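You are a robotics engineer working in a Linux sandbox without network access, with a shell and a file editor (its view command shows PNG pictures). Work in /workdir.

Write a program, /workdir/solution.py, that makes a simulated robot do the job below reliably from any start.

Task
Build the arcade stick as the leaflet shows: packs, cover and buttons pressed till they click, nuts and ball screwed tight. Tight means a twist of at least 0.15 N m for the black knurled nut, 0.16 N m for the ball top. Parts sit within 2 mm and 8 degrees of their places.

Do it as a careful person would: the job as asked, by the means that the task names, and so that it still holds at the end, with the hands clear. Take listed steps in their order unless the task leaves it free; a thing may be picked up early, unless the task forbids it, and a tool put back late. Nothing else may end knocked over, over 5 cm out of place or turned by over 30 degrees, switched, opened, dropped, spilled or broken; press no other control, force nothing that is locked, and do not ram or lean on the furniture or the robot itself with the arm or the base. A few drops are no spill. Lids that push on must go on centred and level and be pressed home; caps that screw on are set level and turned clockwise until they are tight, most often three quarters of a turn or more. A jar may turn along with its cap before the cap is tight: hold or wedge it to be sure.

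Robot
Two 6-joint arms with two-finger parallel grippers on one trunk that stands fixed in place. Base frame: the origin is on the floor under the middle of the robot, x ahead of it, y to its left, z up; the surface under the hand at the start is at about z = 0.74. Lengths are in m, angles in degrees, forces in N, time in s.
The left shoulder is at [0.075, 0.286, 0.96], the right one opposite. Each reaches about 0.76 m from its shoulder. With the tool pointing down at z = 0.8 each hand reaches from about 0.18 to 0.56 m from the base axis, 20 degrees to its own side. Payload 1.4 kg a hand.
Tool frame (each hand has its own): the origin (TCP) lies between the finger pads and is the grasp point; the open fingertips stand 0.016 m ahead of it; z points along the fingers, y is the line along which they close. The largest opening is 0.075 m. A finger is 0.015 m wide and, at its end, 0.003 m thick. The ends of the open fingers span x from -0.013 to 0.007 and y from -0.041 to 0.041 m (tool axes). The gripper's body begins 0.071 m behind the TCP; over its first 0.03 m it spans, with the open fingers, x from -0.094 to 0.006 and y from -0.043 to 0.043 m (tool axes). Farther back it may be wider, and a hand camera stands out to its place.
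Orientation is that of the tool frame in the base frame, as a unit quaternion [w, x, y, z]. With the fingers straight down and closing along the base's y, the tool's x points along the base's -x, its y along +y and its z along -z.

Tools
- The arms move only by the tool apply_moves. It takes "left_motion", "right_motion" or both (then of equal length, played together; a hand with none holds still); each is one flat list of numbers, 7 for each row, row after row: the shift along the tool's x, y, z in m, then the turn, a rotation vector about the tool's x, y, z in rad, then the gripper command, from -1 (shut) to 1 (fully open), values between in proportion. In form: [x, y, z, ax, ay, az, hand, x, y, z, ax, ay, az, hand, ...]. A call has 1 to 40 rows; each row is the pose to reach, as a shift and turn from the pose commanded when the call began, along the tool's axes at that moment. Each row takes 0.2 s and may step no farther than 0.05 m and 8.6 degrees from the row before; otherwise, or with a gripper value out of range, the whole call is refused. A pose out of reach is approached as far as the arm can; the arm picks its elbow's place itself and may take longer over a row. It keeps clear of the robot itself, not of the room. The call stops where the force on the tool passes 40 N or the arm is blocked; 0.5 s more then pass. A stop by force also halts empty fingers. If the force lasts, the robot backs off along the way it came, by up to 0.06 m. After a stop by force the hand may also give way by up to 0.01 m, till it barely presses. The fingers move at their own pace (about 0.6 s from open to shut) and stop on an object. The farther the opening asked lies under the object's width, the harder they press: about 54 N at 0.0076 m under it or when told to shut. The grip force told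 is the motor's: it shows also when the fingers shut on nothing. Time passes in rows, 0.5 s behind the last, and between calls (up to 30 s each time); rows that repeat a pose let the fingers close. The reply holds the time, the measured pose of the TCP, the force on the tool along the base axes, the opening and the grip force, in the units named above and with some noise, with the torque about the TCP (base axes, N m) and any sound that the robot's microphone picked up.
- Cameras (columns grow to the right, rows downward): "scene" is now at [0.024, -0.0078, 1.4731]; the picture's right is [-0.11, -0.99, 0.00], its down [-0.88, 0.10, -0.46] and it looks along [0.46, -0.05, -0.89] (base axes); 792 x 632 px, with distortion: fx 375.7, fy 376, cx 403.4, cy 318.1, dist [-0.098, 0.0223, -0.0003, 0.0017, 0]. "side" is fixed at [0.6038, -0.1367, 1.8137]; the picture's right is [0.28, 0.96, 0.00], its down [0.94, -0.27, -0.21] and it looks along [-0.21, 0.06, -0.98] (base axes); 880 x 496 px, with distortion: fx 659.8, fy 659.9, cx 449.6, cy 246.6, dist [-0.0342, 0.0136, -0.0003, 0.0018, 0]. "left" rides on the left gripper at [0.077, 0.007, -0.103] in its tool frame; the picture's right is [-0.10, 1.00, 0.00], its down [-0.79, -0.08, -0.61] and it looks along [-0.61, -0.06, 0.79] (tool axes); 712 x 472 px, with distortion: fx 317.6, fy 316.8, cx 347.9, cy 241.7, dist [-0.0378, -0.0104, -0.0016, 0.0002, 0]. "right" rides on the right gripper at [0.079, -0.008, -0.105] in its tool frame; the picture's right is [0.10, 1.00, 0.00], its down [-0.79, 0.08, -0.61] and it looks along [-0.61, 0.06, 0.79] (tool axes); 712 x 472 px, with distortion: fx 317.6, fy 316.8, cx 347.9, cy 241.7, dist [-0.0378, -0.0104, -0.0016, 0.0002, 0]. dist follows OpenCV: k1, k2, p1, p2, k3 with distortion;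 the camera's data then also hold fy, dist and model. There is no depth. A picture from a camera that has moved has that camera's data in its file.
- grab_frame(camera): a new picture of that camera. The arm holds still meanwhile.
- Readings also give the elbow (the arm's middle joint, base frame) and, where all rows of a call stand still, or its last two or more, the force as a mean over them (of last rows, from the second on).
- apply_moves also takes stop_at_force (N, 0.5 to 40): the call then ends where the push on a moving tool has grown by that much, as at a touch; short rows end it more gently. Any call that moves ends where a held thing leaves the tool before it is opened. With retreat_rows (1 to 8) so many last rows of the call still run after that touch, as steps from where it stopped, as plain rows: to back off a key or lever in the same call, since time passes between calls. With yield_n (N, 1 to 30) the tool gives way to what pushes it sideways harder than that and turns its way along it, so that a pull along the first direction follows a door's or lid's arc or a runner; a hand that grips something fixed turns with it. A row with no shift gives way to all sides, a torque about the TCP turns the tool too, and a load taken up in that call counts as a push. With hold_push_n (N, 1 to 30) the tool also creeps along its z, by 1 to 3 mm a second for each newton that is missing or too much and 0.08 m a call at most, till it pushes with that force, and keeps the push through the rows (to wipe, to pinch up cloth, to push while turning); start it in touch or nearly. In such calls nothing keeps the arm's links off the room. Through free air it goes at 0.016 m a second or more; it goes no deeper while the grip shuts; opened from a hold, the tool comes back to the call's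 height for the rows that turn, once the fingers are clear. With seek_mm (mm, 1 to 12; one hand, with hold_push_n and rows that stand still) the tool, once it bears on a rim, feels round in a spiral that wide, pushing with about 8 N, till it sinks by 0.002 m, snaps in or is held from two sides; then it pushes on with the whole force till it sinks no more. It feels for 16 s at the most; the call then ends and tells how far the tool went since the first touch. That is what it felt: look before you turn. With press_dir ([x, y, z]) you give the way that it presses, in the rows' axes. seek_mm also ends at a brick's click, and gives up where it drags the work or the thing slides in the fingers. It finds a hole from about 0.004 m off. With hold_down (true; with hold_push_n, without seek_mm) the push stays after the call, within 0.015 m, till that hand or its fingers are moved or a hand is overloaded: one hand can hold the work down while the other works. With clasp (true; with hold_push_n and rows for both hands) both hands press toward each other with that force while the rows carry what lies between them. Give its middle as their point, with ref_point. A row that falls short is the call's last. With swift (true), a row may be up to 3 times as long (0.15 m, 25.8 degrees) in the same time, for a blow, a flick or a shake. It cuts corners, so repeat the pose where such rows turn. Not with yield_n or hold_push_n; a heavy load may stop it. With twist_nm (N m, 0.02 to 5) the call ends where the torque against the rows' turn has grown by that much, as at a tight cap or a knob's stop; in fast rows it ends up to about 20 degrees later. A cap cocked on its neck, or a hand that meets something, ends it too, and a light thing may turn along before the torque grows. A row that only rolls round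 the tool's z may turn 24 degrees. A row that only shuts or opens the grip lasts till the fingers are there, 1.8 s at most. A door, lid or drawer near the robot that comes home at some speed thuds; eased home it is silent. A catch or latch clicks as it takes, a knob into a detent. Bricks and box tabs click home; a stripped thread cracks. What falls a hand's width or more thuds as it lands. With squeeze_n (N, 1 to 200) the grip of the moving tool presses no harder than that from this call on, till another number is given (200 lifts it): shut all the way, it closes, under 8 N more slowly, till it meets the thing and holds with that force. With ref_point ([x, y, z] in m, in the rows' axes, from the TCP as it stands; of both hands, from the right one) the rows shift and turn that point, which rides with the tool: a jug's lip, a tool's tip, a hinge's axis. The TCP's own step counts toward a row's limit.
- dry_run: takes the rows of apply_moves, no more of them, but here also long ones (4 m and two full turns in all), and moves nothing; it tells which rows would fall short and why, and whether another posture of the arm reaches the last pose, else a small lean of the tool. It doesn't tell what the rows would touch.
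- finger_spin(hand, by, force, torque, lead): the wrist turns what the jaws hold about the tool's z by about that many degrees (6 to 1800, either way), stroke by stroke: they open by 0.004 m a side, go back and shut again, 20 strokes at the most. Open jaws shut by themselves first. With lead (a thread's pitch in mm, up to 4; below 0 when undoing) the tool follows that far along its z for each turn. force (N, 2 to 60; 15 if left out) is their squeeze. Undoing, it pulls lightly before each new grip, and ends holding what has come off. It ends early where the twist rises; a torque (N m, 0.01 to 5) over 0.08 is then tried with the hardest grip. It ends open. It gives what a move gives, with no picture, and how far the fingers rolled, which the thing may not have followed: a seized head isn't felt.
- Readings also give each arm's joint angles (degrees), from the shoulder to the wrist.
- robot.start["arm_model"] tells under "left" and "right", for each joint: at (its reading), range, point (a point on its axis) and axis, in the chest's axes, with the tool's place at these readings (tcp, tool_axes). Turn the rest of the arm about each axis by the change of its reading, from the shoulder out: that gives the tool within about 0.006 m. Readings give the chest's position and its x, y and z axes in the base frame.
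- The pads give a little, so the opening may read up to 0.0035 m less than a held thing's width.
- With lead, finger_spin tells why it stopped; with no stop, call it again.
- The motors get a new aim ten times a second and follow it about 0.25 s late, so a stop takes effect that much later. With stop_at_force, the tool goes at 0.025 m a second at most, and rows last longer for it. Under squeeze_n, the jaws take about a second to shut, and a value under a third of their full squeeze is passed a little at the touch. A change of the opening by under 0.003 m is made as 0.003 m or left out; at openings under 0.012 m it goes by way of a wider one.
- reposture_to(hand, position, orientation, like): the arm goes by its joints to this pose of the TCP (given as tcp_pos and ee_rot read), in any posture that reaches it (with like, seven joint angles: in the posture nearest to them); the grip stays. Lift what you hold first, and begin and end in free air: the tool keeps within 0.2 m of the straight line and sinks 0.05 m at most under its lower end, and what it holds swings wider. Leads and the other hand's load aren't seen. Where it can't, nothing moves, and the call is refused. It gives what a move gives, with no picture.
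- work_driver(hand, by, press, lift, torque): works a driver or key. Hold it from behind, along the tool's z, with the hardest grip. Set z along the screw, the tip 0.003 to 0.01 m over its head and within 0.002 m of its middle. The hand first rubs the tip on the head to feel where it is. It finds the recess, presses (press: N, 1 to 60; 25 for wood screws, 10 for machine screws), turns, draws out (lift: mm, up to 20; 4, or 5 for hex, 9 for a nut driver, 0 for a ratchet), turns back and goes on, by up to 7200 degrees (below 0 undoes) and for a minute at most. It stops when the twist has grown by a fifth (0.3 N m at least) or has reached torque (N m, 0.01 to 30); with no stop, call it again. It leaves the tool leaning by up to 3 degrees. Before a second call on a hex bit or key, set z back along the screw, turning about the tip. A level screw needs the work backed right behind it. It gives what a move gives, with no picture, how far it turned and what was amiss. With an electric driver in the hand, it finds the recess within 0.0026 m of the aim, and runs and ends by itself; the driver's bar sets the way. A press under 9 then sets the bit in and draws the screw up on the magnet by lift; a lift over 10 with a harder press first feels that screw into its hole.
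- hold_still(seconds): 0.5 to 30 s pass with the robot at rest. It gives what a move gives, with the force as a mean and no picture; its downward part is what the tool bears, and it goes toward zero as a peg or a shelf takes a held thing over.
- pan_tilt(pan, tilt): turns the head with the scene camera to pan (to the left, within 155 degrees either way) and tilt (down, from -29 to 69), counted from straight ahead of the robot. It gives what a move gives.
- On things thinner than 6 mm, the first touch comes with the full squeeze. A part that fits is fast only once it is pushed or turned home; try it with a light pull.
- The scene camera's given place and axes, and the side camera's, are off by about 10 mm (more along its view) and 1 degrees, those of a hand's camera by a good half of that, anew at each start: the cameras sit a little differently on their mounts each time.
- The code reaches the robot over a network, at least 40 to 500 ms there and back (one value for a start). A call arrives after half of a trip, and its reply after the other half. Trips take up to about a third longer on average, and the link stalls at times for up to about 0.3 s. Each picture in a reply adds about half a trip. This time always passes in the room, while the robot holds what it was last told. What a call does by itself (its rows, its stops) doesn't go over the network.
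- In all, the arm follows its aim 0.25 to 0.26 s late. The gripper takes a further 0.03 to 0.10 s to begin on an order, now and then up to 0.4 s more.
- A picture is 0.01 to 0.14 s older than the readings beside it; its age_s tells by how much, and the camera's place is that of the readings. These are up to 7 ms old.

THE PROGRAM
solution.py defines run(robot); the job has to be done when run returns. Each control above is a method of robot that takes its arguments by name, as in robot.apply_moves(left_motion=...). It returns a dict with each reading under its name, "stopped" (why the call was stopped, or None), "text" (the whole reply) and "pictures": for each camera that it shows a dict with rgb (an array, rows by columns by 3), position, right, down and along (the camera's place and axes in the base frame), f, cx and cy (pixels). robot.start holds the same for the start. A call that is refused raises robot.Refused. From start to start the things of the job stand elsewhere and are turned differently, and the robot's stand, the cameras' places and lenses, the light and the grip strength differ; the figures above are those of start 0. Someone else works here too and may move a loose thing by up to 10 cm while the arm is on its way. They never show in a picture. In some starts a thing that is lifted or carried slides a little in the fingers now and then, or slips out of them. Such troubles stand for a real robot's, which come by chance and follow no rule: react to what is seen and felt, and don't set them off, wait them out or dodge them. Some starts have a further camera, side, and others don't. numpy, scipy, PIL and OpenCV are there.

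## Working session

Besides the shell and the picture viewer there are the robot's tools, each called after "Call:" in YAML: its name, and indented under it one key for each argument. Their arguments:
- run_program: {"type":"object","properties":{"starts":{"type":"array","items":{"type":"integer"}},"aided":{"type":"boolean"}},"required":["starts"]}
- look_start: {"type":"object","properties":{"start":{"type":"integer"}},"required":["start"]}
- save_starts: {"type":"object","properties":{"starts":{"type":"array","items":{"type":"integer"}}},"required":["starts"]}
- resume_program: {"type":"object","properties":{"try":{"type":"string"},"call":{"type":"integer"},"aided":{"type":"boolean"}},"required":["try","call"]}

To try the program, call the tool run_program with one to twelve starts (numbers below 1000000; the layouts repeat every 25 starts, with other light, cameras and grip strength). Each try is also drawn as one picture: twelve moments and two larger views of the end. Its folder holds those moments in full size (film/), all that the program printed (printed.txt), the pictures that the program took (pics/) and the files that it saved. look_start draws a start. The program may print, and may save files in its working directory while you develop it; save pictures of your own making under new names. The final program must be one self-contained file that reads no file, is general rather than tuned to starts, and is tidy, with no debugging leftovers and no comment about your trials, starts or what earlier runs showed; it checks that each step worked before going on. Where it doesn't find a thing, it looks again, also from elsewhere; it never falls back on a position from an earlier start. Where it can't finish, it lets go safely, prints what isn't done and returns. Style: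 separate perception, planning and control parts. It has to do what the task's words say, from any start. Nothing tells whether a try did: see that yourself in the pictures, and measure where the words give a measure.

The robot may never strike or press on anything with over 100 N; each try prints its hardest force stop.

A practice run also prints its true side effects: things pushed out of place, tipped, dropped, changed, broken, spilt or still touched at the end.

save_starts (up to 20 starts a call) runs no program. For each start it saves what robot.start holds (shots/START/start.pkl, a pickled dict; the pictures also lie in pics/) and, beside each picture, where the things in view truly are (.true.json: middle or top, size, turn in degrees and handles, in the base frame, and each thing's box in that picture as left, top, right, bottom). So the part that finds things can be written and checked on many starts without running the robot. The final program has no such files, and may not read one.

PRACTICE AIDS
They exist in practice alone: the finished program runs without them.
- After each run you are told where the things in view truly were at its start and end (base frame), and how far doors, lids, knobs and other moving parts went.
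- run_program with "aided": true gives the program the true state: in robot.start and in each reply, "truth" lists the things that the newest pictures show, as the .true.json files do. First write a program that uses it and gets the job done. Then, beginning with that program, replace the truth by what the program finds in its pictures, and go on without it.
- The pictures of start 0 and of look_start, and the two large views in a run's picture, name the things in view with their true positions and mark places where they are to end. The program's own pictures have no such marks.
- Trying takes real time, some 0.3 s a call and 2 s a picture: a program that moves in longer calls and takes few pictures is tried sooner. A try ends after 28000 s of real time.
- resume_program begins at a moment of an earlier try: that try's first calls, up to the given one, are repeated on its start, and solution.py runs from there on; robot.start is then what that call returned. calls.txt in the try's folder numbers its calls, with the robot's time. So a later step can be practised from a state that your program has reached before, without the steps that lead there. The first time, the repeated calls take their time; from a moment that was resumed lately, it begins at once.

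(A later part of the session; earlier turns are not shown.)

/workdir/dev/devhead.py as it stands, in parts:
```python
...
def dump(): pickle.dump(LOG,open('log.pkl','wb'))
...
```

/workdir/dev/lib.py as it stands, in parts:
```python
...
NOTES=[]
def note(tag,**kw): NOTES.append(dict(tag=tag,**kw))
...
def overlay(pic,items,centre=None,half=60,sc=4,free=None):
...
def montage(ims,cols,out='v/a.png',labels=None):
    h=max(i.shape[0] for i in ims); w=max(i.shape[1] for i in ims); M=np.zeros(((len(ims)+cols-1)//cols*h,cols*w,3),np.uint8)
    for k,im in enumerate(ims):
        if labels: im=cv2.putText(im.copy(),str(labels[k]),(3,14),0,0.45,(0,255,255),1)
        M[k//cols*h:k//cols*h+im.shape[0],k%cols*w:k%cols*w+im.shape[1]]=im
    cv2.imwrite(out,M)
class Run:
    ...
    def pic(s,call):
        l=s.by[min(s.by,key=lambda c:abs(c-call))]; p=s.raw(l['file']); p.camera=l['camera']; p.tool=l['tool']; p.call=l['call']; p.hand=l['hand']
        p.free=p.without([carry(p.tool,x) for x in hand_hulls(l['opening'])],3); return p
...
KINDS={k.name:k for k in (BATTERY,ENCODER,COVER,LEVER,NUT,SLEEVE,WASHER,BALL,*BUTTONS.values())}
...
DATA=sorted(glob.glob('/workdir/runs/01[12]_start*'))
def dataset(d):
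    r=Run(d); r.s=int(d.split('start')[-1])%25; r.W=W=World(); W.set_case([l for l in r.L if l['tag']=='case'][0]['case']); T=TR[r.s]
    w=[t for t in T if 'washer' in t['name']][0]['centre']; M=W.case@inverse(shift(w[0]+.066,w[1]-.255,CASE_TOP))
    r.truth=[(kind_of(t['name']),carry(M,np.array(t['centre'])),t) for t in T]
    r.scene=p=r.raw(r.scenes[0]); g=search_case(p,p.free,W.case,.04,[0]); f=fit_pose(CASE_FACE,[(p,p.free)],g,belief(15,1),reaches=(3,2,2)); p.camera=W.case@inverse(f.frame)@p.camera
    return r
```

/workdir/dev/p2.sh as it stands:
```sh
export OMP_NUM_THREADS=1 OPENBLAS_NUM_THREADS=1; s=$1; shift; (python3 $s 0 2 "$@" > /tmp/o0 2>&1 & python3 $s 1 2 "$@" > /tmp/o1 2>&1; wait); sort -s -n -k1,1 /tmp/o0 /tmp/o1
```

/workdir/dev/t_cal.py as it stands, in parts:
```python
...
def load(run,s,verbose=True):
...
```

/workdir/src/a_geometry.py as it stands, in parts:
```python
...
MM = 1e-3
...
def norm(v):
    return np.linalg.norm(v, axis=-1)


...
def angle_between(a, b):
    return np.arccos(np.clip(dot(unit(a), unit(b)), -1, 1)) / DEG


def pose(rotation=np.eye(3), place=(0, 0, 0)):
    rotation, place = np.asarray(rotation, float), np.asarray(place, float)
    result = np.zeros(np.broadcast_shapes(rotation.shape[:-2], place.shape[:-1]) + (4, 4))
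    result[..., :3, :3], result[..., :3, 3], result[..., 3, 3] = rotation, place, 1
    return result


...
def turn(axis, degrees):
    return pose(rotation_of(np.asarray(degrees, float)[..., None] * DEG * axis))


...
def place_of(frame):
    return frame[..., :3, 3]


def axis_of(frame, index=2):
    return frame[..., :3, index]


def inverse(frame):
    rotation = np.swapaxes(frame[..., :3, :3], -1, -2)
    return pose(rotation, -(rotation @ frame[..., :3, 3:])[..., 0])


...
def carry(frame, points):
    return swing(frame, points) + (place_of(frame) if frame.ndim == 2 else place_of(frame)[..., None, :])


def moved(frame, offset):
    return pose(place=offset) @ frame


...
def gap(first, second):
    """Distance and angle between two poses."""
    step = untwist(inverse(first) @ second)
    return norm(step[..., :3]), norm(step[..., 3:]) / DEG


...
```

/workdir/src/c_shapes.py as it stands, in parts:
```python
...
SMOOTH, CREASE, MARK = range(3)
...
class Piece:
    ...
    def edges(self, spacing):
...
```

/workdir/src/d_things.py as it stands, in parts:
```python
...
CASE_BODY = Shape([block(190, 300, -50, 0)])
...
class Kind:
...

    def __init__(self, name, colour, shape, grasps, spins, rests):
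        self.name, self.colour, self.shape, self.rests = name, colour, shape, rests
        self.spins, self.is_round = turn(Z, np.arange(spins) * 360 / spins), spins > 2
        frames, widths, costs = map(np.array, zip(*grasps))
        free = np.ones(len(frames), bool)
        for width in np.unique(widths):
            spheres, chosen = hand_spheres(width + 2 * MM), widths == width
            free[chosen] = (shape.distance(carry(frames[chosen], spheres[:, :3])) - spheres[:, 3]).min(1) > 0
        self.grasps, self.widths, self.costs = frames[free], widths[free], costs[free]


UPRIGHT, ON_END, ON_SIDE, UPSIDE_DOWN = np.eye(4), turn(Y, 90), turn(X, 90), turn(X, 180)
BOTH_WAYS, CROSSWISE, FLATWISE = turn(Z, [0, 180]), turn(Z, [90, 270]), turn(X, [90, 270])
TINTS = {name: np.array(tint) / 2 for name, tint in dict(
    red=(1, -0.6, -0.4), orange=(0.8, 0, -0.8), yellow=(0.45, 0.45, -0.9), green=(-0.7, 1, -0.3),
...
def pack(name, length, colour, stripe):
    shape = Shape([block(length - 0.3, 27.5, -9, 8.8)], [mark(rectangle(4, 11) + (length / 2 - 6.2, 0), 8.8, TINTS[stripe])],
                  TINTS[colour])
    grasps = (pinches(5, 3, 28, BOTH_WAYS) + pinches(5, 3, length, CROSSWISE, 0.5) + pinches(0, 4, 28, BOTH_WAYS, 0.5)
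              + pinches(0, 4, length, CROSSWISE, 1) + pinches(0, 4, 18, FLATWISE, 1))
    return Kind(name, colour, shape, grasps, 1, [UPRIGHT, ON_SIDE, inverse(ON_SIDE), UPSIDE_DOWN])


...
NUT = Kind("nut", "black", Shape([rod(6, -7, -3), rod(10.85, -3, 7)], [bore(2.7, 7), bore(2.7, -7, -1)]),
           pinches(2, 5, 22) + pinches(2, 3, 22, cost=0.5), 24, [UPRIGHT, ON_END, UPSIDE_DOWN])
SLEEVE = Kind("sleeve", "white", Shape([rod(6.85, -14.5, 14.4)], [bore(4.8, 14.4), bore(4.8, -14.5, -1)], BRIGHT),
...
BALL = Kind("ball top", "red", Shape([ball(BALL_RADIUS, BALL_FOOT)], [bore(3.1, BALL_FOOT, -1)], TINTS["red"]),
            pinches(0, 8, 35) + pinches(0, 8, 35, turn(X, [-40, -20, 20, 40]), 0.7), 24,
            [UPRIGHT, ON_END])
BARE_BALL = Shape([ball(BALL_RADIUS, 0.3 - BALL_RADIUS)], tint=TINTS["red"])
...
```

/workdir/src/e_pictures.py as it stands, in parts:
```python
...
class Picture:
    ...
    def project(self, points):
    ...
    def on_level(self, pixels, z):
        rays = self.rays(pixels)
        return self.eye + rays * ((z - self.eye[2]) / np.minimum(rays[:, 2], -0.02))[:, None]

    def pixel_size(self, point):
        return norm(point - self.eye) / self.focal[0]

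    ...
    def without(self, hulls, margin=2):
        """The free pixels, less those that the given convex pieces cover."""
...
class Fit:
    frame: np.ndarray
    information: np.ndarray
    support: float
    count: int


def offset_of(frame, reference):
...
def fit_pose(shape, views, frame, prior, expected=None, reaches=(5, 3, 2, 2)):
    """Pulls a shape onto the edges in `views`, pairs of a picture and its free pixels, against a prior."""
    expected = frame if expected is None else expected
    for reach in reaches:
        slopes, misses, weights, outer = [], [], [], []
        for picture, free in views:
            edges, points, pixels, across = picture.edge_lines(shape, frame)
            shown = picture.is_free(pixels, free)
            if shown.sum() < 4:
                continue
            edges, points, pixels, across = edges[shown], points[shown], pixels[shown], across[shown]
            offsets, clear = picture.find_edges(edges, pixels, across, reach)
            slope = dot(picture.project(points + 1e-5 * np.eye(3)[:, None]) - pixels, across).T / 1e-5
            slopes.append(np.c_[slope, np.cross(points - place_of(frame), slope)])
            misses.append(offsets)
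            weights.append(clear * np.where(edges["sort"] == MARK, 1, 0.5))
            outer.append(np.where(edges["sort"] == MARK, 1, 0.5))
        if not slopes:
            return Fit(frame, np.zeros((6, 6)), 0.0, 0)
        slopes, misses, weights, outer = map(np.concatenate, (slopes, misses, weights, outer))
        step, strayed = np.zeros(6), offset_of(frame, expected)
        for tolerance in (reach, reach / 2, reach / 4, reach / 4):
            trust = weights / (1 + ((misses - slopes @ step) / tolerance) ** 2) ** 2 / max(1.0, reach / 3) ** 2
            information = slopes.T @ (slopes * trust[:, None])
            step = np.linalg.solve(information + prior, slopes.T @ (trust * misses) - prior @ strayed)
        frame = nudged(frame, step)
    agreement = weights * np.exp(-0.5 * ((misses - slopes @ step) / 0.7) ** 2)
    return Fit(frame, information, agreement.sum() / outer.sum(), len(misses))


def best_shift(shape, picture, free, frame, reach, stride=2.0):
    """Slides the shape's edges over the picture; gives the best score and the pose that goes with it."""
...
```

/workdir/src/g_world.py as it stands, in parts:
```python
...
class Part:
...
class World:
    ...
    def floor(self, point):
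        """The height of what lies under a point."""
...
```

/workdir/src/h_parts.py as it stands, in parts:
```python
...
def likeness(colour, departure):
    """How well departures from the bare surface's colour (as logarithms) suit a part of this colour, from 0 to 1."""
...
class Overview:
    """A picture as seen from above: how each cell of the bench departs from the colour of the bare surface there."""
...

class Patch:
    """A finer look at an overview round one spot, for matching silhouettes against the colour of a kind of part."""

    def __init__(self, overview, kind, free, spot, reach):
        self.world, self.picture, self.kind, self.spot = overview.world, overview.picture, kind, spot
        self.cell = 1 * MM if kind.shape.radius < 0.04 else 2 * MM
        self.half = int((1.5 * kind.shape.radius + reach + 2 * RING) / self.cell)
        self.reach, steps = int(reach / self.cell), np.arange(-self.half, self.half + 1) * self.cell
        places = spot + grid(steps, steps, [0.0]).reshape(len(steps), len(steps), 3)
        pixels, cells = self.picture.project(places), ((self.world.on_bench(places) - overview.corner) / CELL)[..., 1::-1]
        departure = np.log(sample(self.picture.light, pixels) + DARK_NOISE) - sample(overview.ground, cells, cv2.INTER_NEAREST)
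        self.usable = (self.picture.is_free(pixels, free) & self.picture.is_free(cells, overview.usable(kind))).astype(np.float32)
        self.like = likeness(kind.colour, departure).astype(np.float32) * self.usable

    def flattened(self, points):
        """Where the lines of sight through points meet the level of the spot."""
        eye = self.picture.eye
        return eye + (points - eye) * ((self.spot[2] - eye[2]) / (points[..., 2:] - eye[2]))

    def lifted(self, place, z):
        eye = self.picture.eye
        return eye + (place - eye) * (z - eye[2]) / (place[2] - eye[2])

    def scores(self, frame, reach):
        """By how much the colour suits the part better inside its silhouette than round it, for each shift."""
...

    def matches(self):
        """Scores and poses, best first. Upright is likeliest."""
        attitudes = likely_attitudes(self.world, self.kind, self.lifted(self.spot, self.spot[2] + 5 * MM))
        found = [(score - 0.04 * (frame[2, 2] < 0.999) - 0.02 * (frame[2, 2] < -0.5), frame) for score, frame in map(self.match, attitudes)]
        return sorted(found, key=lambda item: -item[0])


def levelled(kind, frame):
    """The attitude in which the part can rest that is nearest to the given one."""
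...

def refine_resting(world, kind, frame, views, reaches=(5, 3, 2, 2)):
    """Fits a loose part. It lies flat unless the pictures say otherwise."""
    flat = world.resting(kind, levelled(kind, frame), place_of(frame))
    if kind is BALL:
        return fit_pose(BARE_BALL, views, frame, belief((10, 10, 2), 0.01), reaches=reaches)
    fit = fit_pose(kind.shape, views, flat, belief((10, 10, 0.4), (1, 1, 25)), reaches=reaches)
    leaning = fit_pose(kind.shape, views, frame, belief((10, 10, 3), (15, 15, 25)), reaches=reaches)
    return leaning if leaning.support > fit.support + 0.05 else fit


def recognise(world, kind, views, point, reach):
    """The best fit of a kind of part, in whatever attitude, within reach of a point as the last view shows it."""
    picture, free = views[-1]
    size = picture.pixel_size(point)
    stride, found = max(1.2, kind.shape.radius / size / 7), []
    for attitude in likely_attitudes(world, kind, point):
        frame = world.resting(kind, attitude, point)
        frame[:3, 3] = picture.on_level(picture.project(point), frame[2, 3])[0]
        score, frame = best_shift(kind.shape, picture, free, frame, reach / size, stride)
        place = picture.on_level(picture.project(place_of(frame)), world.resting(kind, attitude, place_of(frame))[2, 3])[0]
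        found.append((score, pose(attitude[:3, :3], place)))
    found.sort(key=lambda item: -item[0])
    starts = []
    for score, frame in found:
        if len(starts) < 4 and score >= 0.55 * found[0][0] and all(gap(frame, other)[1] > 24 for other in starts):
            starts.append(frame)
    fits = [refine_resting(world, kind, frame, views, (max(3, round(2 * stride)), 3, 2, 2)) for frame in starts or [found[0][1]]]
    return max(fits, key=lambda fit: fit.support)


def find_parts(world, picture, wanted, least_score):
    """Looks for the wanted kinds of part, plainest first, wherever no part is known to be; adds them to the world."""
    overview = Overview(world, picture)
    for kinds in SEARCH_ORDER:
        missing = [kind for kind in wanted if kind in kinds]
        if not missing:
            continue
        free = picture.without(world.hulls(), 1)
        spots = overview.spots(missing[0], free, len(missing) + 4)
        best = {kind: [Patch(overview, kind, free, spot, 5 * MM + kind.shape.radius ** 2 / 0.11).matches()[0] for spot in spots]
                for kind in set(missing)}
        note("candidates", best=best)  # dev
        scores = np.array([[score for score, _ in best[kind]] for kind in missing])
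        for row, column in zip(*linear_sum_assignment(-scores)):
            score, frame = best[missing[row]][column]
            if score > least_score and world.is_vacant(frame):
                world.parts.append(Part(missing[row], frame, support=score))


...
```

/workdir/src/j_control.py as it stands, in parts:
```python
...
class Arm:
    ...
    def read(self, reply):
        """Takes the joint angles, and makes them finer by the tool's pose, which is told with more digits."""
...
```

```bash
cd /workdir && python3 - <<'EOF'
s=open('src/h_parts.py').read()
a=s.index("def recognise("); b=s.index("def find_parts(")
s=s[:a]+'''def recognise(overview, part, kinds, views, reach):
    """What lies near the part's supposed place, and how: the score, the kind and its fit to the edges in all views."""
    world, (picture, free), found = overview.world, views[-1], []
    spot = picture.on_level(picture.project(place_of(part.frame)), world.floor(place_of(part.frame)))[0]
    for kind in kinds:
        patch = Patch(overview, kind, free, spot, reach)
        matches = patch.matches()
        starts = [next(frame for _, frame in matches if frame[2, 2] > 0.999)]
        for score, frame in matches:
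            if len(starts) < 6 and score > matches[0][0] - 0.25 and all(kind.turn_between(frame, other) > 25 for other in starts):
                starts.append(frame)
        for frame in starts + [part.frame] * (kind is part.kind and len(views) > 1):
            frame = centred(kind, picture, free, frame, 3 * MM)
            fit = refine_resting(world, kind, frame, views, (7, 4, 3, 2, 2))
            found.append((fit.support + patch.score(fit.frame) - oddness(fit.frame), kind, fit))
            note("hypothesis", kind=kind.name, fit=fit, silhouette=patch.score(fit.frame))  # dev
    return max(found, key=lambda item: item[0])


'''+s[b:]
s=s.replace('''    def matches(self):
        """Scores and poses, best first. Upright is likeliest."""''','''    def score(self, frame):
        middle = self.reach
        offset = (self.flattened(place_of(frame)) - self.spot) / self.cell
        row, column = np.clip(np.round(offset[:2]), -middle, middle).astype(int)
        return self.scores(moved(frame, self.lifted(self.spot - np.array([row, column, 0]) * self.cell, frame[2, 3])
                                 - self.lifted(self.spot, frame[2, 3])), middle)[middle + row, middle + column]

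    def matches(self):
        """Scores and poses, best first."""''')
s=s.replace("found = [(score - 0.04 * (frame[2, 2] < 0.999) - 0.02 * (frame[2, 2] < -0.5), frame) for","found = [(score - oddness(frame), frame) for")
s=s.replace("class Patch:",'''def oddness(frame):
    return np.interp(frame[2, 2], (-0.8, -0.5, 0.98, 1), (0.08, 0.04, 0.04, 0))


class Patch:''')
s=s.replace("def refine_resting(",'''def centred(kind, picture, free, frame, reach):
    """The pose, at the same height, at which the part's edges lie best on those of the picture."""
    shape = BARE_BALL if kind is BALL else kind.shape
    _, shifted = best_shift(shape, picture, free, frame, reach / picture.pixel_size(place_of(frame)))
    return pose(frame[:3, :3], picture.on_level(picture.project(place_of(shifted)), frame[2, 3])[0])


def refine_resting(''')
open('src/h_parts.py','w').write(s)
s=open('src/d_things.py').read()
s=s.replace('''

UPRIGHT, ON_END,''','''
    def turn_between(self, first, second):
        return gap(first @ self.spins, second)[1].min()


UPRIGHT, ON_END,''')
open('src/d_things.py','w').write(s)
EOF
cat > dev/t_id.py <<'EOF'
exec(open('dev/lib.py').read())
OUT=[]; only=sys.argv[3].split(',') if len(sys.argv)>3 else ['']
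for d in DATA[int(sys.argv[1])::int(sys.argv[2])]:
    r=dataset(d); W=r.W; rng=np.random.default_rng(r.s); prev=None
    for l in r.L:
        if l['tag']!='target' or not any(o in l['kind'] for o in only): continue
        k=KINDS[l['kind']]; c=place_of(l['frame']); dd,kk,t=min(((norm(cc-c),kk,t) for kk,cc,t in r.truth if kk is k),key=lambda x:x[0]); real=dd<.005
        p=r.pic(l['number']); view=(p,p.without([carry(W.case,CASE_BODY.corners)],1)); t0=time.time(); NOTES.clear()
        if prev is not None and norm(prev[0]-c)<1e-6: part=prev[1]; views=prev[2]+[view]; reach=10*MM
        else: part=Part(k,pose(place=c+np.r_[rng.uniform(-.008,.008,2),0])); views=[view]; reach=20*MM
        group=[g for g in KINDS.values() if g.colour==k.colour and (g is k or max(g.shape.radius,k.shape.radius)<.04)]
        sc,kind,fit=recognise(Overview(W,p),part,group,views,reach); part.frame=fit.frame; part.kind=kind; prev=(c,part,views)
        H=sorted(((n['fit'].support+n['silhouette']-oddness(n['fit'].frame),n) for n in NOTES),key=lambda x:-x[0]); alt=[x for x in H if x[1]['kind']!=kind.name or kind.turn_between(x[1]['fit'].frame,fit.frame)>25]
        o=dict(s=r.s,n=l['number'],real=real,true=k.name,kind=kind.name,frame=fit.frame,score=sc,support=fit.support,err=(place_of(fit.frame)-c)/MM,tilt=angle_between(axis_of(fit.frame),Z),ttilt=t['tilt'],views=len(views),slant=angle_between(p.eye-c,Z),
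               yawerr=kind.turn_between(levelled(k,fit.frame),levelled(k,l['frame'])) if not k.is_round else 0,margin=sc-alt[0][0] if alt else 9,time=time.time()-t0); OUT.append(o)
pickle.dump(OUT,open('/tmp/id%s.pkl'%sys.argv[1],'wb'))
EOF
cat > dev/t_id2.py <<'EOF'
exec(open('dev/lib.py').read())
O=sorted(pickle.load(open('/tmp/id0.pkl','rb'))+pickle.load(open('/tmp/id1.pkl','rb')),key=lambda o:(o['true'],o['s'],o['n'])); P=lambda x:np.percentile(x,[0,10,50,100]); bad=[]
for k in sorted({o['true'] for o in O}):
    for v in (1,2):
        A=[o for o in O if o['true']==k and o['real'] and o['views']==v]
        if A: print('%-14s'%k,v,len(A),'score',P([o['score'] for o in A]),'support',P([o['support'] for o in A]),'margin',P([min(o['margin'],1) for o in A])[:3],'t %.1f'%np.mean([o['time'] for o in A]))
A=[o for o in O if not o['real']]
if A: print('empty',P([o['score'] for o in A]),P([o['support'] for o in A]))
for o in O:
    te=abs(o['tilt']-o['ttilt']); te=min(te,abs(180-o['tilt']-o['ttilt'])) if o['true']=='sleeve' else te
    if o['real'] and (o['kind']!=o['true'] or (te>6 and o['true']!='ball top') or o['yawerr']>6 or norm(o['err'])>5) or not o['real'] and o['score']>.7:
        bad.append(o); print(o['s'],o['n'],o['true'],o['kind'] if o['kind']!=o['true'] else '','v',o['views'],'tilt %.0f/%d yaw %.0f'%(o['tilt'],o['ttilt'],o['yawerr']),o['err'].round(),'sc %.2f sup %.2f m %.2f slant %.0f'%(o['score'],o['support'],o['margin'],o['slant']))
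ims=[]
for o in bad[:50]:
    r=Run([d for d in DATA if int(d[-3:])%25==o['s']][0]); p=r.pic(o['n']); k=KINDS[o['kind']]; half=int((k.shape.radius+.012)/p.pixel_size(place_of(o['frame']))); ims.append(overlay(p,[(k.shape,o['frame'])],half=half,sc=93/half))
if ims: montage(ims,8,labels=['%d/%d %d'%(o['s'],o['n'],o['ttilt']) for o in bad])
EOF
time bash dev/p2.sh dev/t_id.py; python3 dev/t_id2.py
```

```text
ball top       1 22 score [1.54 1.68 1.75 1.81] support [0.66 0.76 0.82 0.87] margin [0.23 0.24 0.28] t 0.3
ball top       2 22 score [1.3  1.37 1.5  1.67] support [0.41 0.51 0.63 0.77] margin [0.33 0.35 0.46] t 0.4
battery pack   1 15 score [0.7  0.88 1.09 1.47] support [0.18 0.28 0.47 0.76] margin [0.   0.01 0.16] t 0.8
battery pack   2 7 score [0.99 1.08 1.22 1.33] support [0.38 0.43 0.51 0.63] margin [0.12 0.13 0.16] t 0.9
bay cover      1 13 score [0.23 0.3  0.38 1.03] support [0.09 0.09 0.17 0.67] margin [0.03 0.05 0.1 ] t 0.2
bay cover      2 1 score [0.81 0.81 0.81 0.81] support [0.31 0.31 0.31 0.31] margin [0.46 0.46 0.46] t 0.3
blue button    1 6 score [1.32 1.33 1.39 1.41] support [0.45 0.48 0.52 0.54] margin [0.19 0.19 0.36] t 0.9
blue button    2 6 score [1.01 1.12 1.31 1.42] support [0.26 0.33 0.47 0.52] margin [0.13 0.19 0.28] t 1.0
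dust washer    1 11 score [0.22 0.23 0.53 0.64] support [0.16 0.18 0.24 0.27] margin [0.   0.   0.01] t 0.3
encoder        1 16 score [0.69 0.83 0.97 1.39] support [0.12 0.28 0.34 0.68] margin [0.04 0.12 0.18] t 0.6
encoder        2 4 score [0.84 0.96 1.24 1.38] support [0.42 0.44 0.52 0.6 ] margin [0.13 0.14 0.15] t 0.6
green button   1 2 score [1.38 1.39 1.46 1.53] support [0.53 0.54 0.57 0.62] margin [0.54 0.54 0.54] t 0.3
green button   2 2 score [1.29 1.29 1.3  1.32] support [0.48 0.48 0.49 0.5 ] margin [0.3 0.3 0.3] t 0.4
lever unit     1 13 score [0.29 1.42 1.61 1.84] support [0.1  0.75 0.81 0.87] margin [0.08 1.   1.  ] t 0.2
nut            1 25 score [0.41 0.46 1.03 1.57] support [0.22 0.25 0.48 0.79] margin [0.   0.   0.07] t 0.3
nut            2 10 score [0.61 0.71 0.81 0.97] support [0.16 0.35 0.49 0.6 ] margin [0.02 0.04 0.16] t 0.4
orange button  1 1 score [1.17 1.17 1.17 1.17] support [0.52 0.52 0.52 0.52] margin [0.27 0.27 0.27] t 0.3
orange button  2 1 score [1.18 1.18 1.18 1.18] support [0.41 0.41 0.41 0.41] margin [0.23 0.23 0.23] t 0.4
red button     1 5 score [1.37 1.37 1.39 1.6 ] support [0.52 0.52 0.54 0.76] margin [0.02 0.11 0.32] t 0.3
red button     2 5 score [1.22 1.22 1.31 1.35] support [0.39 0.39 0.45 0.53] margin [0.14 0.17 0.23] t 0.4
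sleeve         1 15 score [0.47 1.   1.26 1.54] support [0.22 0.56 0.74 0.88] margin [0.   0.   0.85] t 0.5
sleeve         2 5 score [0.44 0.45 0.65 0.82] support [0.42 0.43 0.47 0.53] margin [0.   0.   0.01] t 0.6
white button   1 4 score [1.16 1.16 1.28 1.39] support [0.43 0.44 0.53 0.61] margin [0.11 0.14 0.24] t 0.5
white button   2 4 score [0.18 0.3  0.62 1.15] support [0.19 0.25 0.44 0.56] margin [0.06 0.08 0.15] t 0.6
yellow button  1 5 score [1.49 1.5  1.55 1.59] support [0.62 0.62 0.66 0.69] margin [0.39 0.41 0.58] t 0.3
yellow button  2 5 score [1.28 1.29 1.33 1.47] support [0.49 0.5  0.52 0.59] margin [0.21 0.24 0.41] t 0.4
empty [0.   0.06 0.35 0.57] [0.   0.05 0.23 0.37]
11 36 ball top  v 1 tilt 0/0 yaw 0 [ 3. -4. -4.] sc 1.54 sup 0.66 m 0.55 slant 44
10 24 battery pack  v 1 tilt 174/12 yaw 180 [ 3. -9. -3.] sc 1.00 sup 0.47 m 0.00 slant 1
13 22 battery pack  v 1 tilt 0/0 yaw 180 [ 2.  2. -0.] sc 0.87 sup 0.29 m 0.00 slant 3
15 22 battery pack  v 1 tilt 0/0 yaw 180 [-0.  9. -0.] sc 0.96 sup 0.27 m 0.01 slant 8
19 22 battery pack  v 1 tilt 0/0 yaw 179 [-5.  6. -0.] sc 0.70 sup 0.18 m 0.01 slant 1
23 26 battery pack  v 1 tilt 0/0 yaw 180 [ 8. -6. -0.] sc 0.90 sup 0.28 m 0.05 slant 8
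0 28 bay cover  v 1 tilt 0/0 yaw 0 [  1. -18.   0.] sc 0.53 sup 0.44 m 0.28 slant 2
2 30 bay cover  v 1 tilt 0/0 yaw 22 [-8. 12. -0.] sc 0.29 sup 0.16 m 0.05 slant 1
4 26 bay cover  v 1 tilt 0/0 yaw 0 [-2. 13.  0.] sc 0.91 sup 0.66 m 0.60 slant 1
6 28 bay cover  v 1 tilt 0/0 yaw 15 [12.  4. -0.] sc 0.32 sup 0.21 m 0.06 slant 2
8 24 bay cover  v 1 tilt 0/0 yaw 17 [14. 18. -0.] sc 0.38 sup 0.10 m 0.07 slant 2
10 30 bay cover  v 1 tilt 0/0 yaw 0 [ 5. 19.  0.] sc 1.00 sup 0.60 m 0.51 slant 2
12 28 bay cover  v 1 tilt 0/0 yaw 15 [11.  1.  0.] sc 0.34 sup 0.17 m 0.07 slant 2
14 26 bay cover  v 1 tilt 0/0 yaw 75 [ 23. -10.   0.] sc 0.23 sup 0.09 m 0.03 slant 2
16 30 bay cover  v 1 tilt 16/7 yaw 4 [ 2.  0. -6.] sc 0.74 sup 0.24 m 0.38 slant 3
16 32 bay cover  v 2 tilt 3/7 yaw 3 [ 4.  4. -4.] sc 0.81 sup 0.31 m 0.46 slant 47
18 30 bay cover  v 1 tilt 0/0 yaw 7 [ 3. 20.  0.] sc 0.45 sup 0.10 m 0.12 slant 2
20 26 bay cover  v 1 tilt 0/0 yaw 16 [ 9. -7. -0.] sc 0.34 sup 0.09 m 0.10 slant 3
22 26 bay cover  v 1 tilt 0/0 yaw 30 [10. 27.  0.] sc 0.33 sup 0.14 m 0.06 slant 2
24 26 bay cover  v 1 tilt 0/0 yaw 0 [-1.  7.  0.] sc 1.03 sup 0.67 m 0.71 slant 3
14 49 blue button  v 1 tilt 6/21 yaw 0 [-1. -1. -4.] sc 1.32 sup 0.45 m 0.25 slant 47
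3 20 dust washer nut v 1 tilt 90/0 yaw 0 [11.  7.  1.] sc 0.22 sup 0.23 m 0.02 slant 2
5 20 dust washer nut v 1 tilt 83/0 yaw 0 [22. -7.  1.] sc 0.53 sup 0.26 m 0.05 slant 0
7 20 dust washer nut v 1 tilt 84/0 yaw 0 [12.  6.  0.] sc 0.23 sup 0.20 m 0.01 slant 1
9 20 dust washer nut v 1 tilt 90/0 yaw 0 [20.  4.  1.] sc 0.59 sup 0.27 m 0.00 slant 2
11 20 dust washer nut v 1 tilt 0/0 yaw 0 [15.  2. -3.] sc 0.33 sup 0.18 m 0.01 slant 3
13 20 dust washer nut v 1 tilt 0/0 yaw 0 [12. 15. -3.] sc 0.64 sup 0.26 m 0.02 slant 3
15 20 dust washer nut v 1 tilt 90/0 yaw 0 [ 14. -16.   1.] sc 0.60 sup 0.27 m 0.04 slant 1
17 20 dust washer nut v 1 tilt 97/0 yaw 0 [ -1. -27.   0.] sc 0.26 sup 0.25 m 0.01 slant 1
19 20 dust washer nut v 1 tilt 90/0 yaw 0 [ 16. -10.   1.] sc 0.54 sup 0.23 m 0.00 slant 2
21 24 dust washer  v 1 tilt 0/0 yaw 0 [ 9.  8. -9.] sc 0.39 sup 0.16 m 0.00 slant 2
23 24 dust washer nut v 1 tilt 90/0 yaw 0 [12.  7.  1.] sc 0.54 sup 0.24 m 0.01 slant 3
4 24 encoder  v 1 tilt 10/0 yaw 1 [-2.  5. -5.] sc 0.96 sup 0.46 m 0.18 slant 3
6 26 encoder  v 1 tilt 0/0 yaw 180 [ 9.  2. -0.] sc 0.69 sup 0.12 m 0.04 slant 2
8 22 encoder  v 1 tilt 0/0 yaw 0 [-6. -0.  0.] sc 0.98 sup 0.35 m 0.21 slant 3
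13 24 encoder  v 1 tilt 17/19 yaw 179 [ 0.  3. -0.] sc 1.08 sup 0.39 m 0.26 slant 1
15 24 encoder  v 1 tilt 9/17 yaw 1 [-1.  1. -3.] sc 1.15 sup 0.52 m 0.13 slant 16
22 20 lever unit  v 1 tilt 0/0 yaw 65 [-18.  11.   0.] sc 0.29 sup 0.10 m 0.08 slant 3
2 49 nut  v 1 tilt 26/14 yaw 0 [ 1. -0. -1.] sc 1.43 sup 0.63 m 0.07 slant 2
3 26 nut  v 1 tilt 0/0 yaw 0 [ 7.  6. -0.] sc 0.46 sup 0.23 m 0.02 slant 1
3 45 nut  v 1 tilt 31/0 yaw 0 [ 4. -1.  3.] sc 0.54 sup 0.46 m 0.07 slant 6
7 24 nut  v 1 tilt 90/0 yaw 0 [2. 5. 4.] sc 0.41 sup 0.27 m 0.02 slant 3
7 43 nut  v 1 tilt 90/0 yaw 0 [ 9. -7.  4.] sc 0.63 sup 0.32 m 0.01 slant 3
9 26 nut  v 2 tilt 0/90 yaw 0 [ 3.  1. -4.] sc 0.73 sup 0.37 m 0.04 slant 48
9 45 nut  v 1 tilt 90/0 yaw 0 [-1. -5.  4.] sc 0.57 sup 0.28 m 0.00 slant 2
10 32 nut  v 1 tilt 5/43 yaw 0 [-0. -1.  0.] sc 1.28 sup 0.61 m 0.05 slant 9
11 30 nut  v 1 tilt 7/47 yaw 0 [-1.  0. -3.] sc 1.28 sup 0.57 m 0.32 slant 1
11 34 nut dust washer v 1 tilt 7/0 yaw 0 [ 1. -5. -7.] sc 0.44 sup 0.22 m 0.00 slant 3
12 30 nut  v 1 tilt 74/51 yaw 0 [-3. -0.  0.] sc 1.16 sup 0.40 m 0.12 slant 8
12 32 nut  v 2 tilt 90/51 yaw 0 [ 1. -1.  1.] sc 0.73 sup 0.16 m 0.02 slant 55
13 45 nut  v 1 tilt 90/0 yaw 0 [3. 3. 4.] sc 0.63 sup 0.29 m 0.00 slant 9
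13 47 nut  v 1 tilt 90/0 yaw 0 [5. 4. 4.] sc 0.78 sup 0.30 m 0.08 slant 9
17 41 nut  v 1 tilt 0/0 yaw 0 [ 9. -2.  0.] sc 0.51 sup 0.27 m 0.09 slant 2
17 43 nut  v 1 tilt 90/0 yaw 0 [17.  1.  4.] sc 0.45 sup 0.31 m 0.05 slant 2
19 28 nut  v 1 tilt 5/43 yaw 0 [-2.  2. -1.] sc 1.27 sup 0.54 m 0.28 slant 3
19 30 nut  v 2 tilt 4/43 yaw 0 [-2.  2.  1.] sc 0.83 sup 0.40 m 0.16 slant 47
21 30 nut  v 1 tilt 90/0 yaw 0 [ 2.  9. -4.] sc 0.65 sup 0.22 m 0.00 slant 2
21 20 sleeve  v 1 tilt 101/90 yaw 0 [ 3. -7.  1.] sc 0.47 sup 0.22 m 0.05 slant 43
20 45 white button  v 1 tilt 80/85 yaw 0 [21. -2.  1.] sc 1.16 sup 0.43 m 0.11 slant 4
20 47 white button sleeve v 2 tilt 5/85 yaw 0 [10. -8.  1.] sc 0.18 sup 0.19 m 0.06 slant 57
24 51 white button  v 2 tilt 92/85 yaw 0 [-1. -1.  0.] sc 0.68 sup 0.39 m 0.12 slant 48
real	1m2.324s
user	2m0.266s
sys	0m1.456s
```

View /workdir/v/a.png

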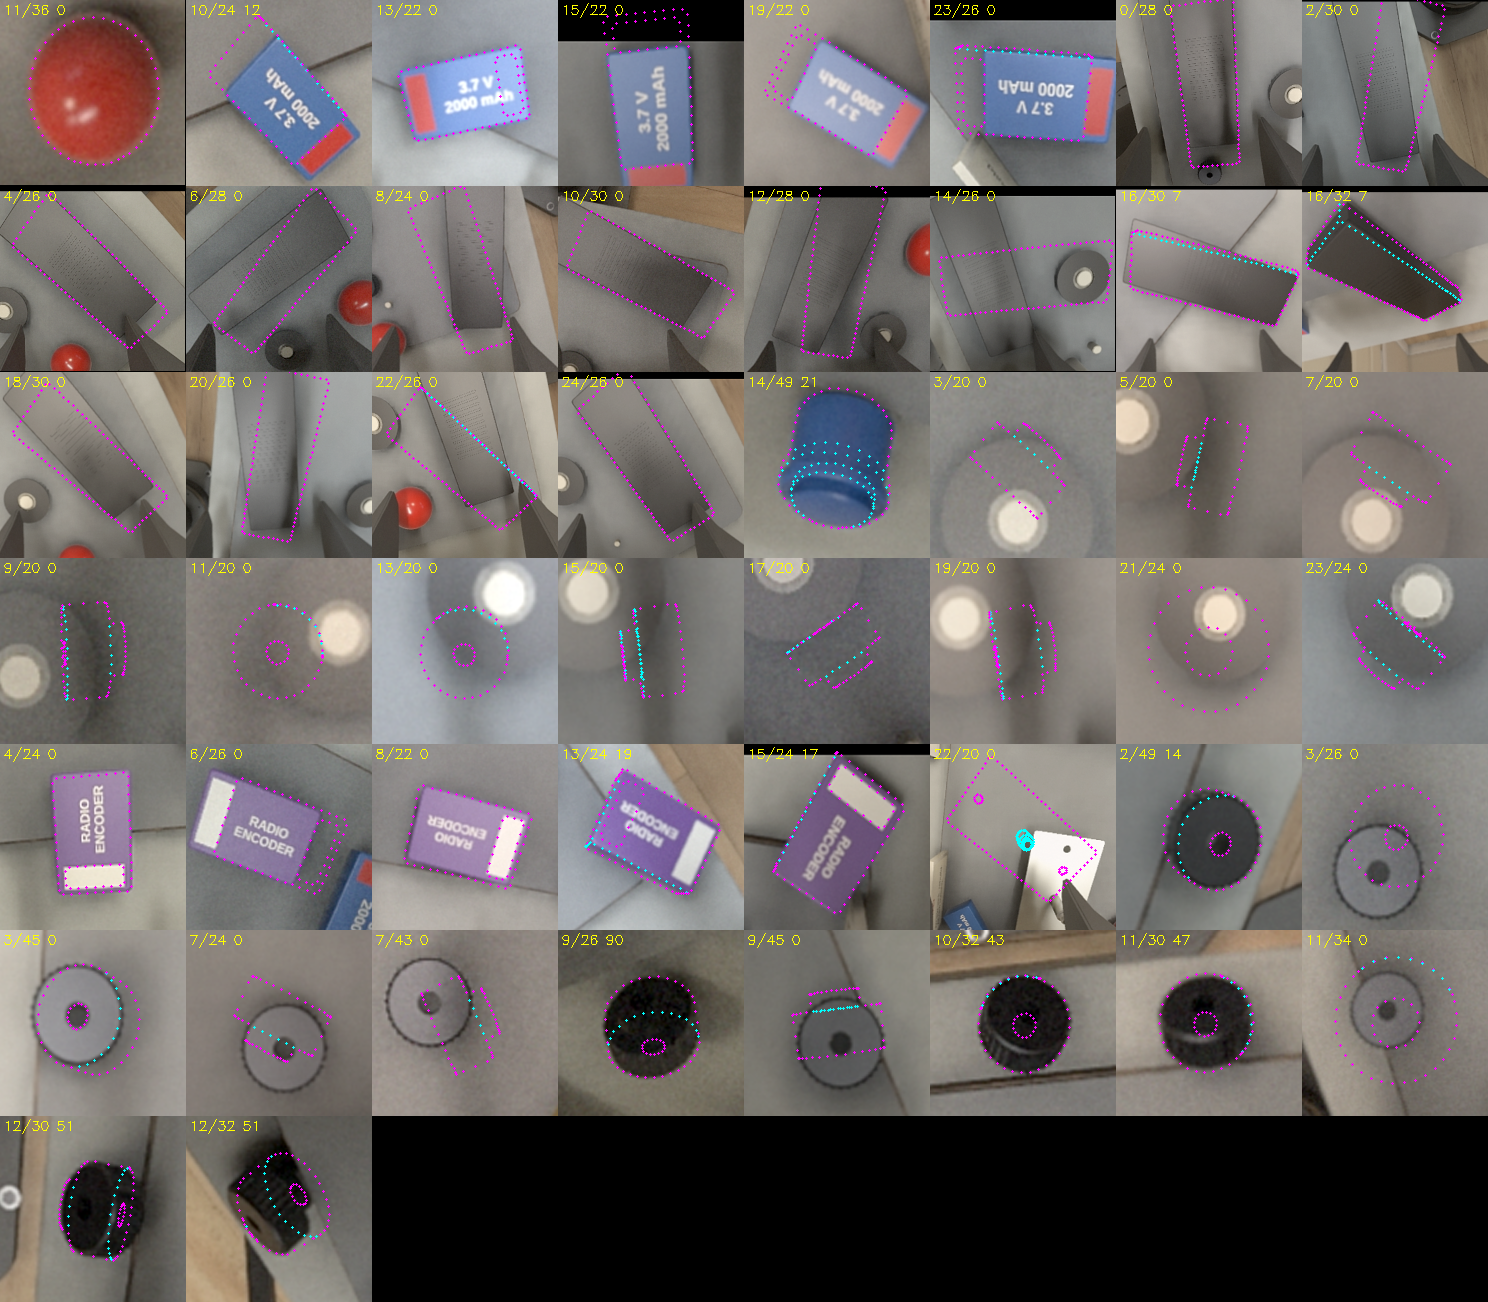

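```bash
cd /workdir && python3 - <<'EOF'
s=open('src/e_pictures.py').read()
s=s.replace("""    support: float
    count: int
""","""    support: float
    count: int
    evidence: float = 0.0
""")
s=s.replace("""        slopes, misses, weights, outer = [], [], [], []
""","""        slopes, misses, clears, outer = [], [], [], []
""")
s=s.replace("""            weights.append(clear * np.where(edges["sort"] == MARK, 1, 0.5))
            outer.append(np.where(edges["sort"] == MARK, 1, 0.5))
""","""            clears.append(clear)
            outer.append((edges["sort"] == MARK) & ((edges["piece"] >= 0) | (not shape.pieces)))
""")
s=s.replace("""        slopes, misses, weights, outer = map(np.concatenate, (slopes, misses, weights, outer))
""","""        slopes, misses, clears, outer = map(np.concatenate, (slopes, misses, clears, outer))
        worth = np.where(outer, 1, 0.6)
""")
s=s.replace("trust = weights / (1","trust = worth * clears / (1")
s=s.replace("""    agreement = weights * np.exp(-0.5 * ((misses - slopes @ step) / 0.7) ** 2)
    return Fit(frame, information, agreement.sum() / outer.sum(), len(misses))
""","""    agreement = clears * np.exp(-0.5 * ((misses - slopes @ step) / 0.7) ** 2)
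    evidence = 0.4 + (agreement - np.where(outer, 0.4, 0.2)).sum() / (outer.sum() + 5)
    return Fit(frame, information, worth @ agreement / worth.sum(), len(misses), evidence)
""")
open('src/e_pictures.py','w').write(s)

s=open('src/d_things.py').read()
s=s.replace("24, [UPRIGHT, ON_END, UPSIDE_DOWN])","24, [UPRIGHT, ON_END, turn(Y, 42), UPSIDE_DOWN])")
s=s.replace("def __init__(self, name, colour, shape, grasps, spins, rests):","def __init__(self, name, colour, shape, grasps, spins, rests, label=None):")
s=s.replace("self.name, self.colour, self.shape, self.rests = name, colour, shape, rests","self.name, self.colour, self.label, self.shape, self.rests = name, colour, label, shape, rests")
s=s.replace("inverse(ON_SIDE), UPSIDE_DOWN])","inverse(ON_SIDE), UPSIDE_DOWN], stripe)")
open('src/d_things.py','w').write(s)

s=open('src/h_parts.py').read()
s=s.replace("""        self.like = likeness(kind.colour, departure).astype(np.float32) * self.usable
""","""        self.like = np.max([likeness(colour, departure) for colour in (kind.colour, kind.label) if colour], 0).astype(np.float32) * self.usable
""")
a=s.index("def recognise("); b=s.index("def find_parts(")
s=s[:a]+'''def recognise(overview, part, kinds, views, reach):
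    """What lies near the part's supposed place, and how: the score, the kind and its fit to the edges in all views."""
    world, (picture, free), found = overview.world, views[-1], []
    spot = picture.on_level(picture.project(place_of(part.frame)), world.floor(place_of(part.frame)))[0]
    for kind in kinds:
        patch, guesses, starts = Patch(overview, kind, free, spot, reach), [], []
        matches = patch.matches()
        for score, frame in matches:
            if score > matches[0][0] - 0.25 or frame[2, 2] > 0.999 and kind.is_round:
                edge_score, frame = centred(kind, picture, free, frame, 3 * MM if score > 0.5 else reach)
                guesses.append((score + 2 * edge_score + (frame[2, 2] > 0.999 and kind.is_round), frame))
        for _, frame in sorted(guesses, key=lambda item: -item[0]):
            if len(starts) < 7 and all(kind.turn_between(frame, other) > 20 for other in starts):
                starts.append(frame)
        for frame in starts + [part.frame] * (kind is part.kind and len(views) > 1):
            fit = refine_resting(world, kind, frame, views, (7, 4, 3, 2, 2))
            found.append((fit.evidence + patch.score(fit.frame) - oddness(fit.frame), kind, fit))
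            note("hypothesis", kind=kind.name, fit=fit, silhouette=patch.score(fit.frame))  # dev
    return max(found, key=lambda item: item[0])


'''+s[b:]
s=s.replace('''    _, shifted = best_shift(shape, picture, free, frame, reach / picture.pixel_size(place_of(frame)))
    return pose(''','''    score, shifted = best_shift(shape, picture, free, frame, reach / picture.pixel_size(place_of(frame)))
    return score, pose(''')
s=s.replace("leaning if leaning.support > fit.support + 0.05 else fit","leaning if leaning.evidence > fit.evidence + 0.06 else fit")
a=s.index("def recognise("); b=s.index("def find_parts(")
open('src/h_parts.py','w').write(s)
s=open('dev/t_id.py').read()
s=s.replace("n['fit'].support+","n['fit'].evidence+")
open('dev/t_id.py','w').write(s)
EOF
time bash dev/p2.sh dev/t_id.py nut,batt,enc,slee,white,blue; python3 dev/t_id2.py
```

```text
battery pack   1 15 score [1.01 1.05 1.51 1.92] support [0.31 0.34 0.64 0.75] margin [0.1  0.16 0.23] t 1.3
battery pack   2 7 score [1.29 1.38 1.53 1.59] support [0.44 0.46 0.5  0.56] margin [0.17 0.19 0.21] t 1.1
blue button    1 6 score [1.52 1.53 1.64 1.78] support [0.44 0.46 0.51 0.54] margin [0.28 0.29 0.58] t 1.5
blue button    2 6 score [1.01 1.26 1.54 1.8 ] support [0.24 0.34 0.45 0.51] margin [0.06 0.26 0.48] t 1.1
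encoder        1 16 score [1.05 1.2  1.36 1.83] support [0.2  0.22 0.31 0.66] margin [0.11 0.15 0.25] t 0.6
encoder        2 4 score [0.99 1.12 1.44 1.65] support [0.41 0.43 0.48 0.57] margin [0.21 0.23 0.26] t 0.7
nut            1 25 score [0.88 1.06 1.38 1.79] support [0.43 0.53 0.72 0.88] margin [0.03 0.06 0.24] t 0.7
nut            2 10 score [0.84 0.88 1.   1.22] support [0.42 0.43 0.5  0.62] margin [0.01 0.05 0.15] t 0.6
sleeve         1 15 score [0.82 1.22 1.48 1.66] support [0.49 0.58 0.72 0.88] margin [0.   0.   0.95] t 0.8
sleeve         2 5 score [0.44 0.48 0.73 0.96] support [0.43 0.43 0.44 0.54] margin [0. 0. 0.] t 0.8
white button   1 4 score [1.03 1.11 1.37 1.64] support [0.27 0.32 0.47 0.6 ] margin [0.03 0.12 0.36] t 0.7
white button   2 4 score [0.2  0.38 0.86 1.43] support [0.2  0.27 0.44 0.55] margin [0.05 0.15 0.39] t 0.8
empty [-0.    0.27  0.48  0.8 ] [0.1  0.19 0.35 0.64]
14 49 blue button  v 1 tilt 6/21 yaw 0 [-1. -1. -4.] sc 1.54 sup 0.44 m 0.39 slant 47
4 24 encoder  v 1 tilt 6/0 yaw 1 [-1.  2.  0.] sc 1.55 sup 0.45 m 0.29 slant 3
8 22 encoder  v 1 tilt 3/0 yaw 1 [-6. -0.  0.] sc 1.36 sup 0.31 m 0.22 slant 3
2 49 nut  v 1 tilt 27/14 yaw 0 [ 1.  0. -0.] sc 1.69 sup 0.62 m 0.23 slant 2
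7 49 nut  v 1 tilt 90/0 yaw 0 [17.  5.  1.] sc 0.72 sup 0.33 m 0.19 slant 9
9 24 nut  v 1 tilt 34/90 yaw 0 [-1.  2. -1.] sc 1.23 sup 0.43 m 0.03 slant 2
9 26 nut  v 2 tilt 4/90 yaw 0 [ 4.  1. -5.] sc 0.88 sup 0.43 m 0.05 slant 48
9 53 nut  v 1 tilt 95/0 yaw 0 [13. 16.  1.] sc 0.80 sup 0.37 m 0.41 slant 25
10 32 nut  v 1 tilt 5/43 yaw 0 [-0. -1.  0.] sc 1.48 sup 0.68 m 0.06 slant 9
12 30 nut  v 1 tilt 20/51 yaw 0 [ 0. -1.  0.] sc 1.23 sup 0.51 m 0.05 slant 8
12 51 nut  v 1 tilt 16/50 yaw 0 [ 1. -1. -0.] sc 1.31 sup 0.48 m 0.06 slant 10
12 61 nut dust washer v 1 tilt 11/50 yaw 0 [ -2.  -5. -14.] sc 0.72 sup 0.64 m 0.27 slant 8
15 49 nut  v 1 tilt 6/0 yaw 0 [-1.  1.  3.] sc 1.31 sup 0.81 m 0.51 slant 11
18 51 nut  v 1 tilt 93/0 yaw 0 [-10.  21.   1.] sc 0.71 sup 0.35 m 0.31 slant 1
19 24 nut  v 1 tilt 35/27 yaw 0 [ 0. -0. -1.] sc 1.40 sup 0.59 m 0.08 slant 2
19 28 nut  v 1 tilt 49/43 yaw 0 [-1.  1. -2.] sc 1.52 sup 0.63 m 0.08 slant 3
20 45 white button  v 1 tilt 87/85 yaw 0 [17. -2. -2.] sc 1.03 sup 0.27 m 0.03 slant 4
20 47 white button sleeve v 2 tilt 86/85 yaw 0 [10. -9. -4.] sc 0.20 sup 0.20 m 0.05 slant 57
real	1m14.151s
user	2m19.073s
sys	0m0.753s
```

View /workdir/v/a.png

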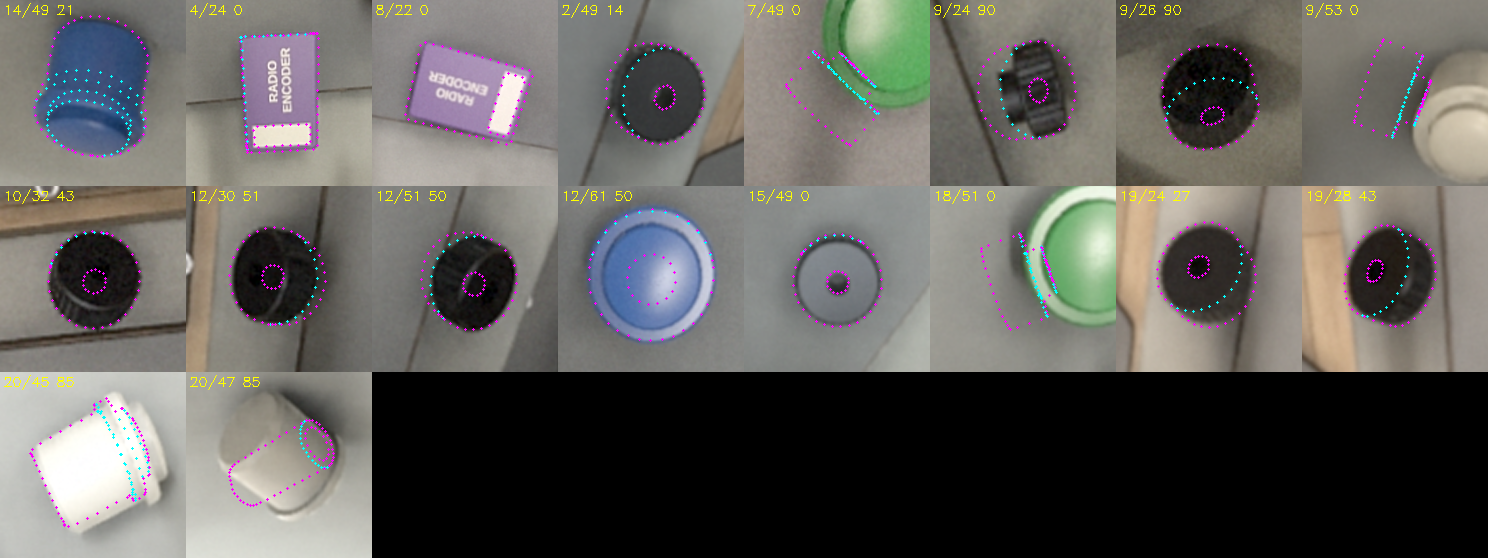

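```bash
cd /workdir && cat > dev/t_zoom.py <<'EOF'
exec(open('dev/lib.py').read())
O=pickle.load(open('/tmp/id0.pkl','rb'))+pickle.load(open('/tmp/id1.pkl','rb')); ims=[]; lab=[]
for a in sys.argv[1:]:
    s,n=map(int,a.split('/')); o=[o for o in O if o['s']==s and o['n']==n][0]; r=Run([d for d in DATA if int(d[-3:])%25==s][0]); p=r.pic(n); c=p.project(place_of(o['frame'])); half=int(.017/p.pixel_size(place_of(o['frame']))); sc=125/half; x0,y0=c-half
    g=np.log(p.light.mean(-1)+.002); g=cv2.warpAffine(g,np.array([[sc,0,-x0*sc],[0,sc,-y0*sc]]),(250,250),flags=cv2.INTER_CUBIC); lo=np.percentile(g,.5); ims.append(np.repeat((np.clip((g-lo)/3.2,0,1)*255).astype(np.uint8)[...,None],3,-1)); lab.append(a+' t%d'%o['ttilt'])
montage(ims,6,labels=lab)
EOF
python3 dev/t_zoom.py 9/24 9/26 24/28 24/30 10/32 11/30 11/32 12/30 12/32 12/51 12/53 19/24 19/26 19/28 19/30 2/49 2/51 5/26
```

```text
(no output)
```

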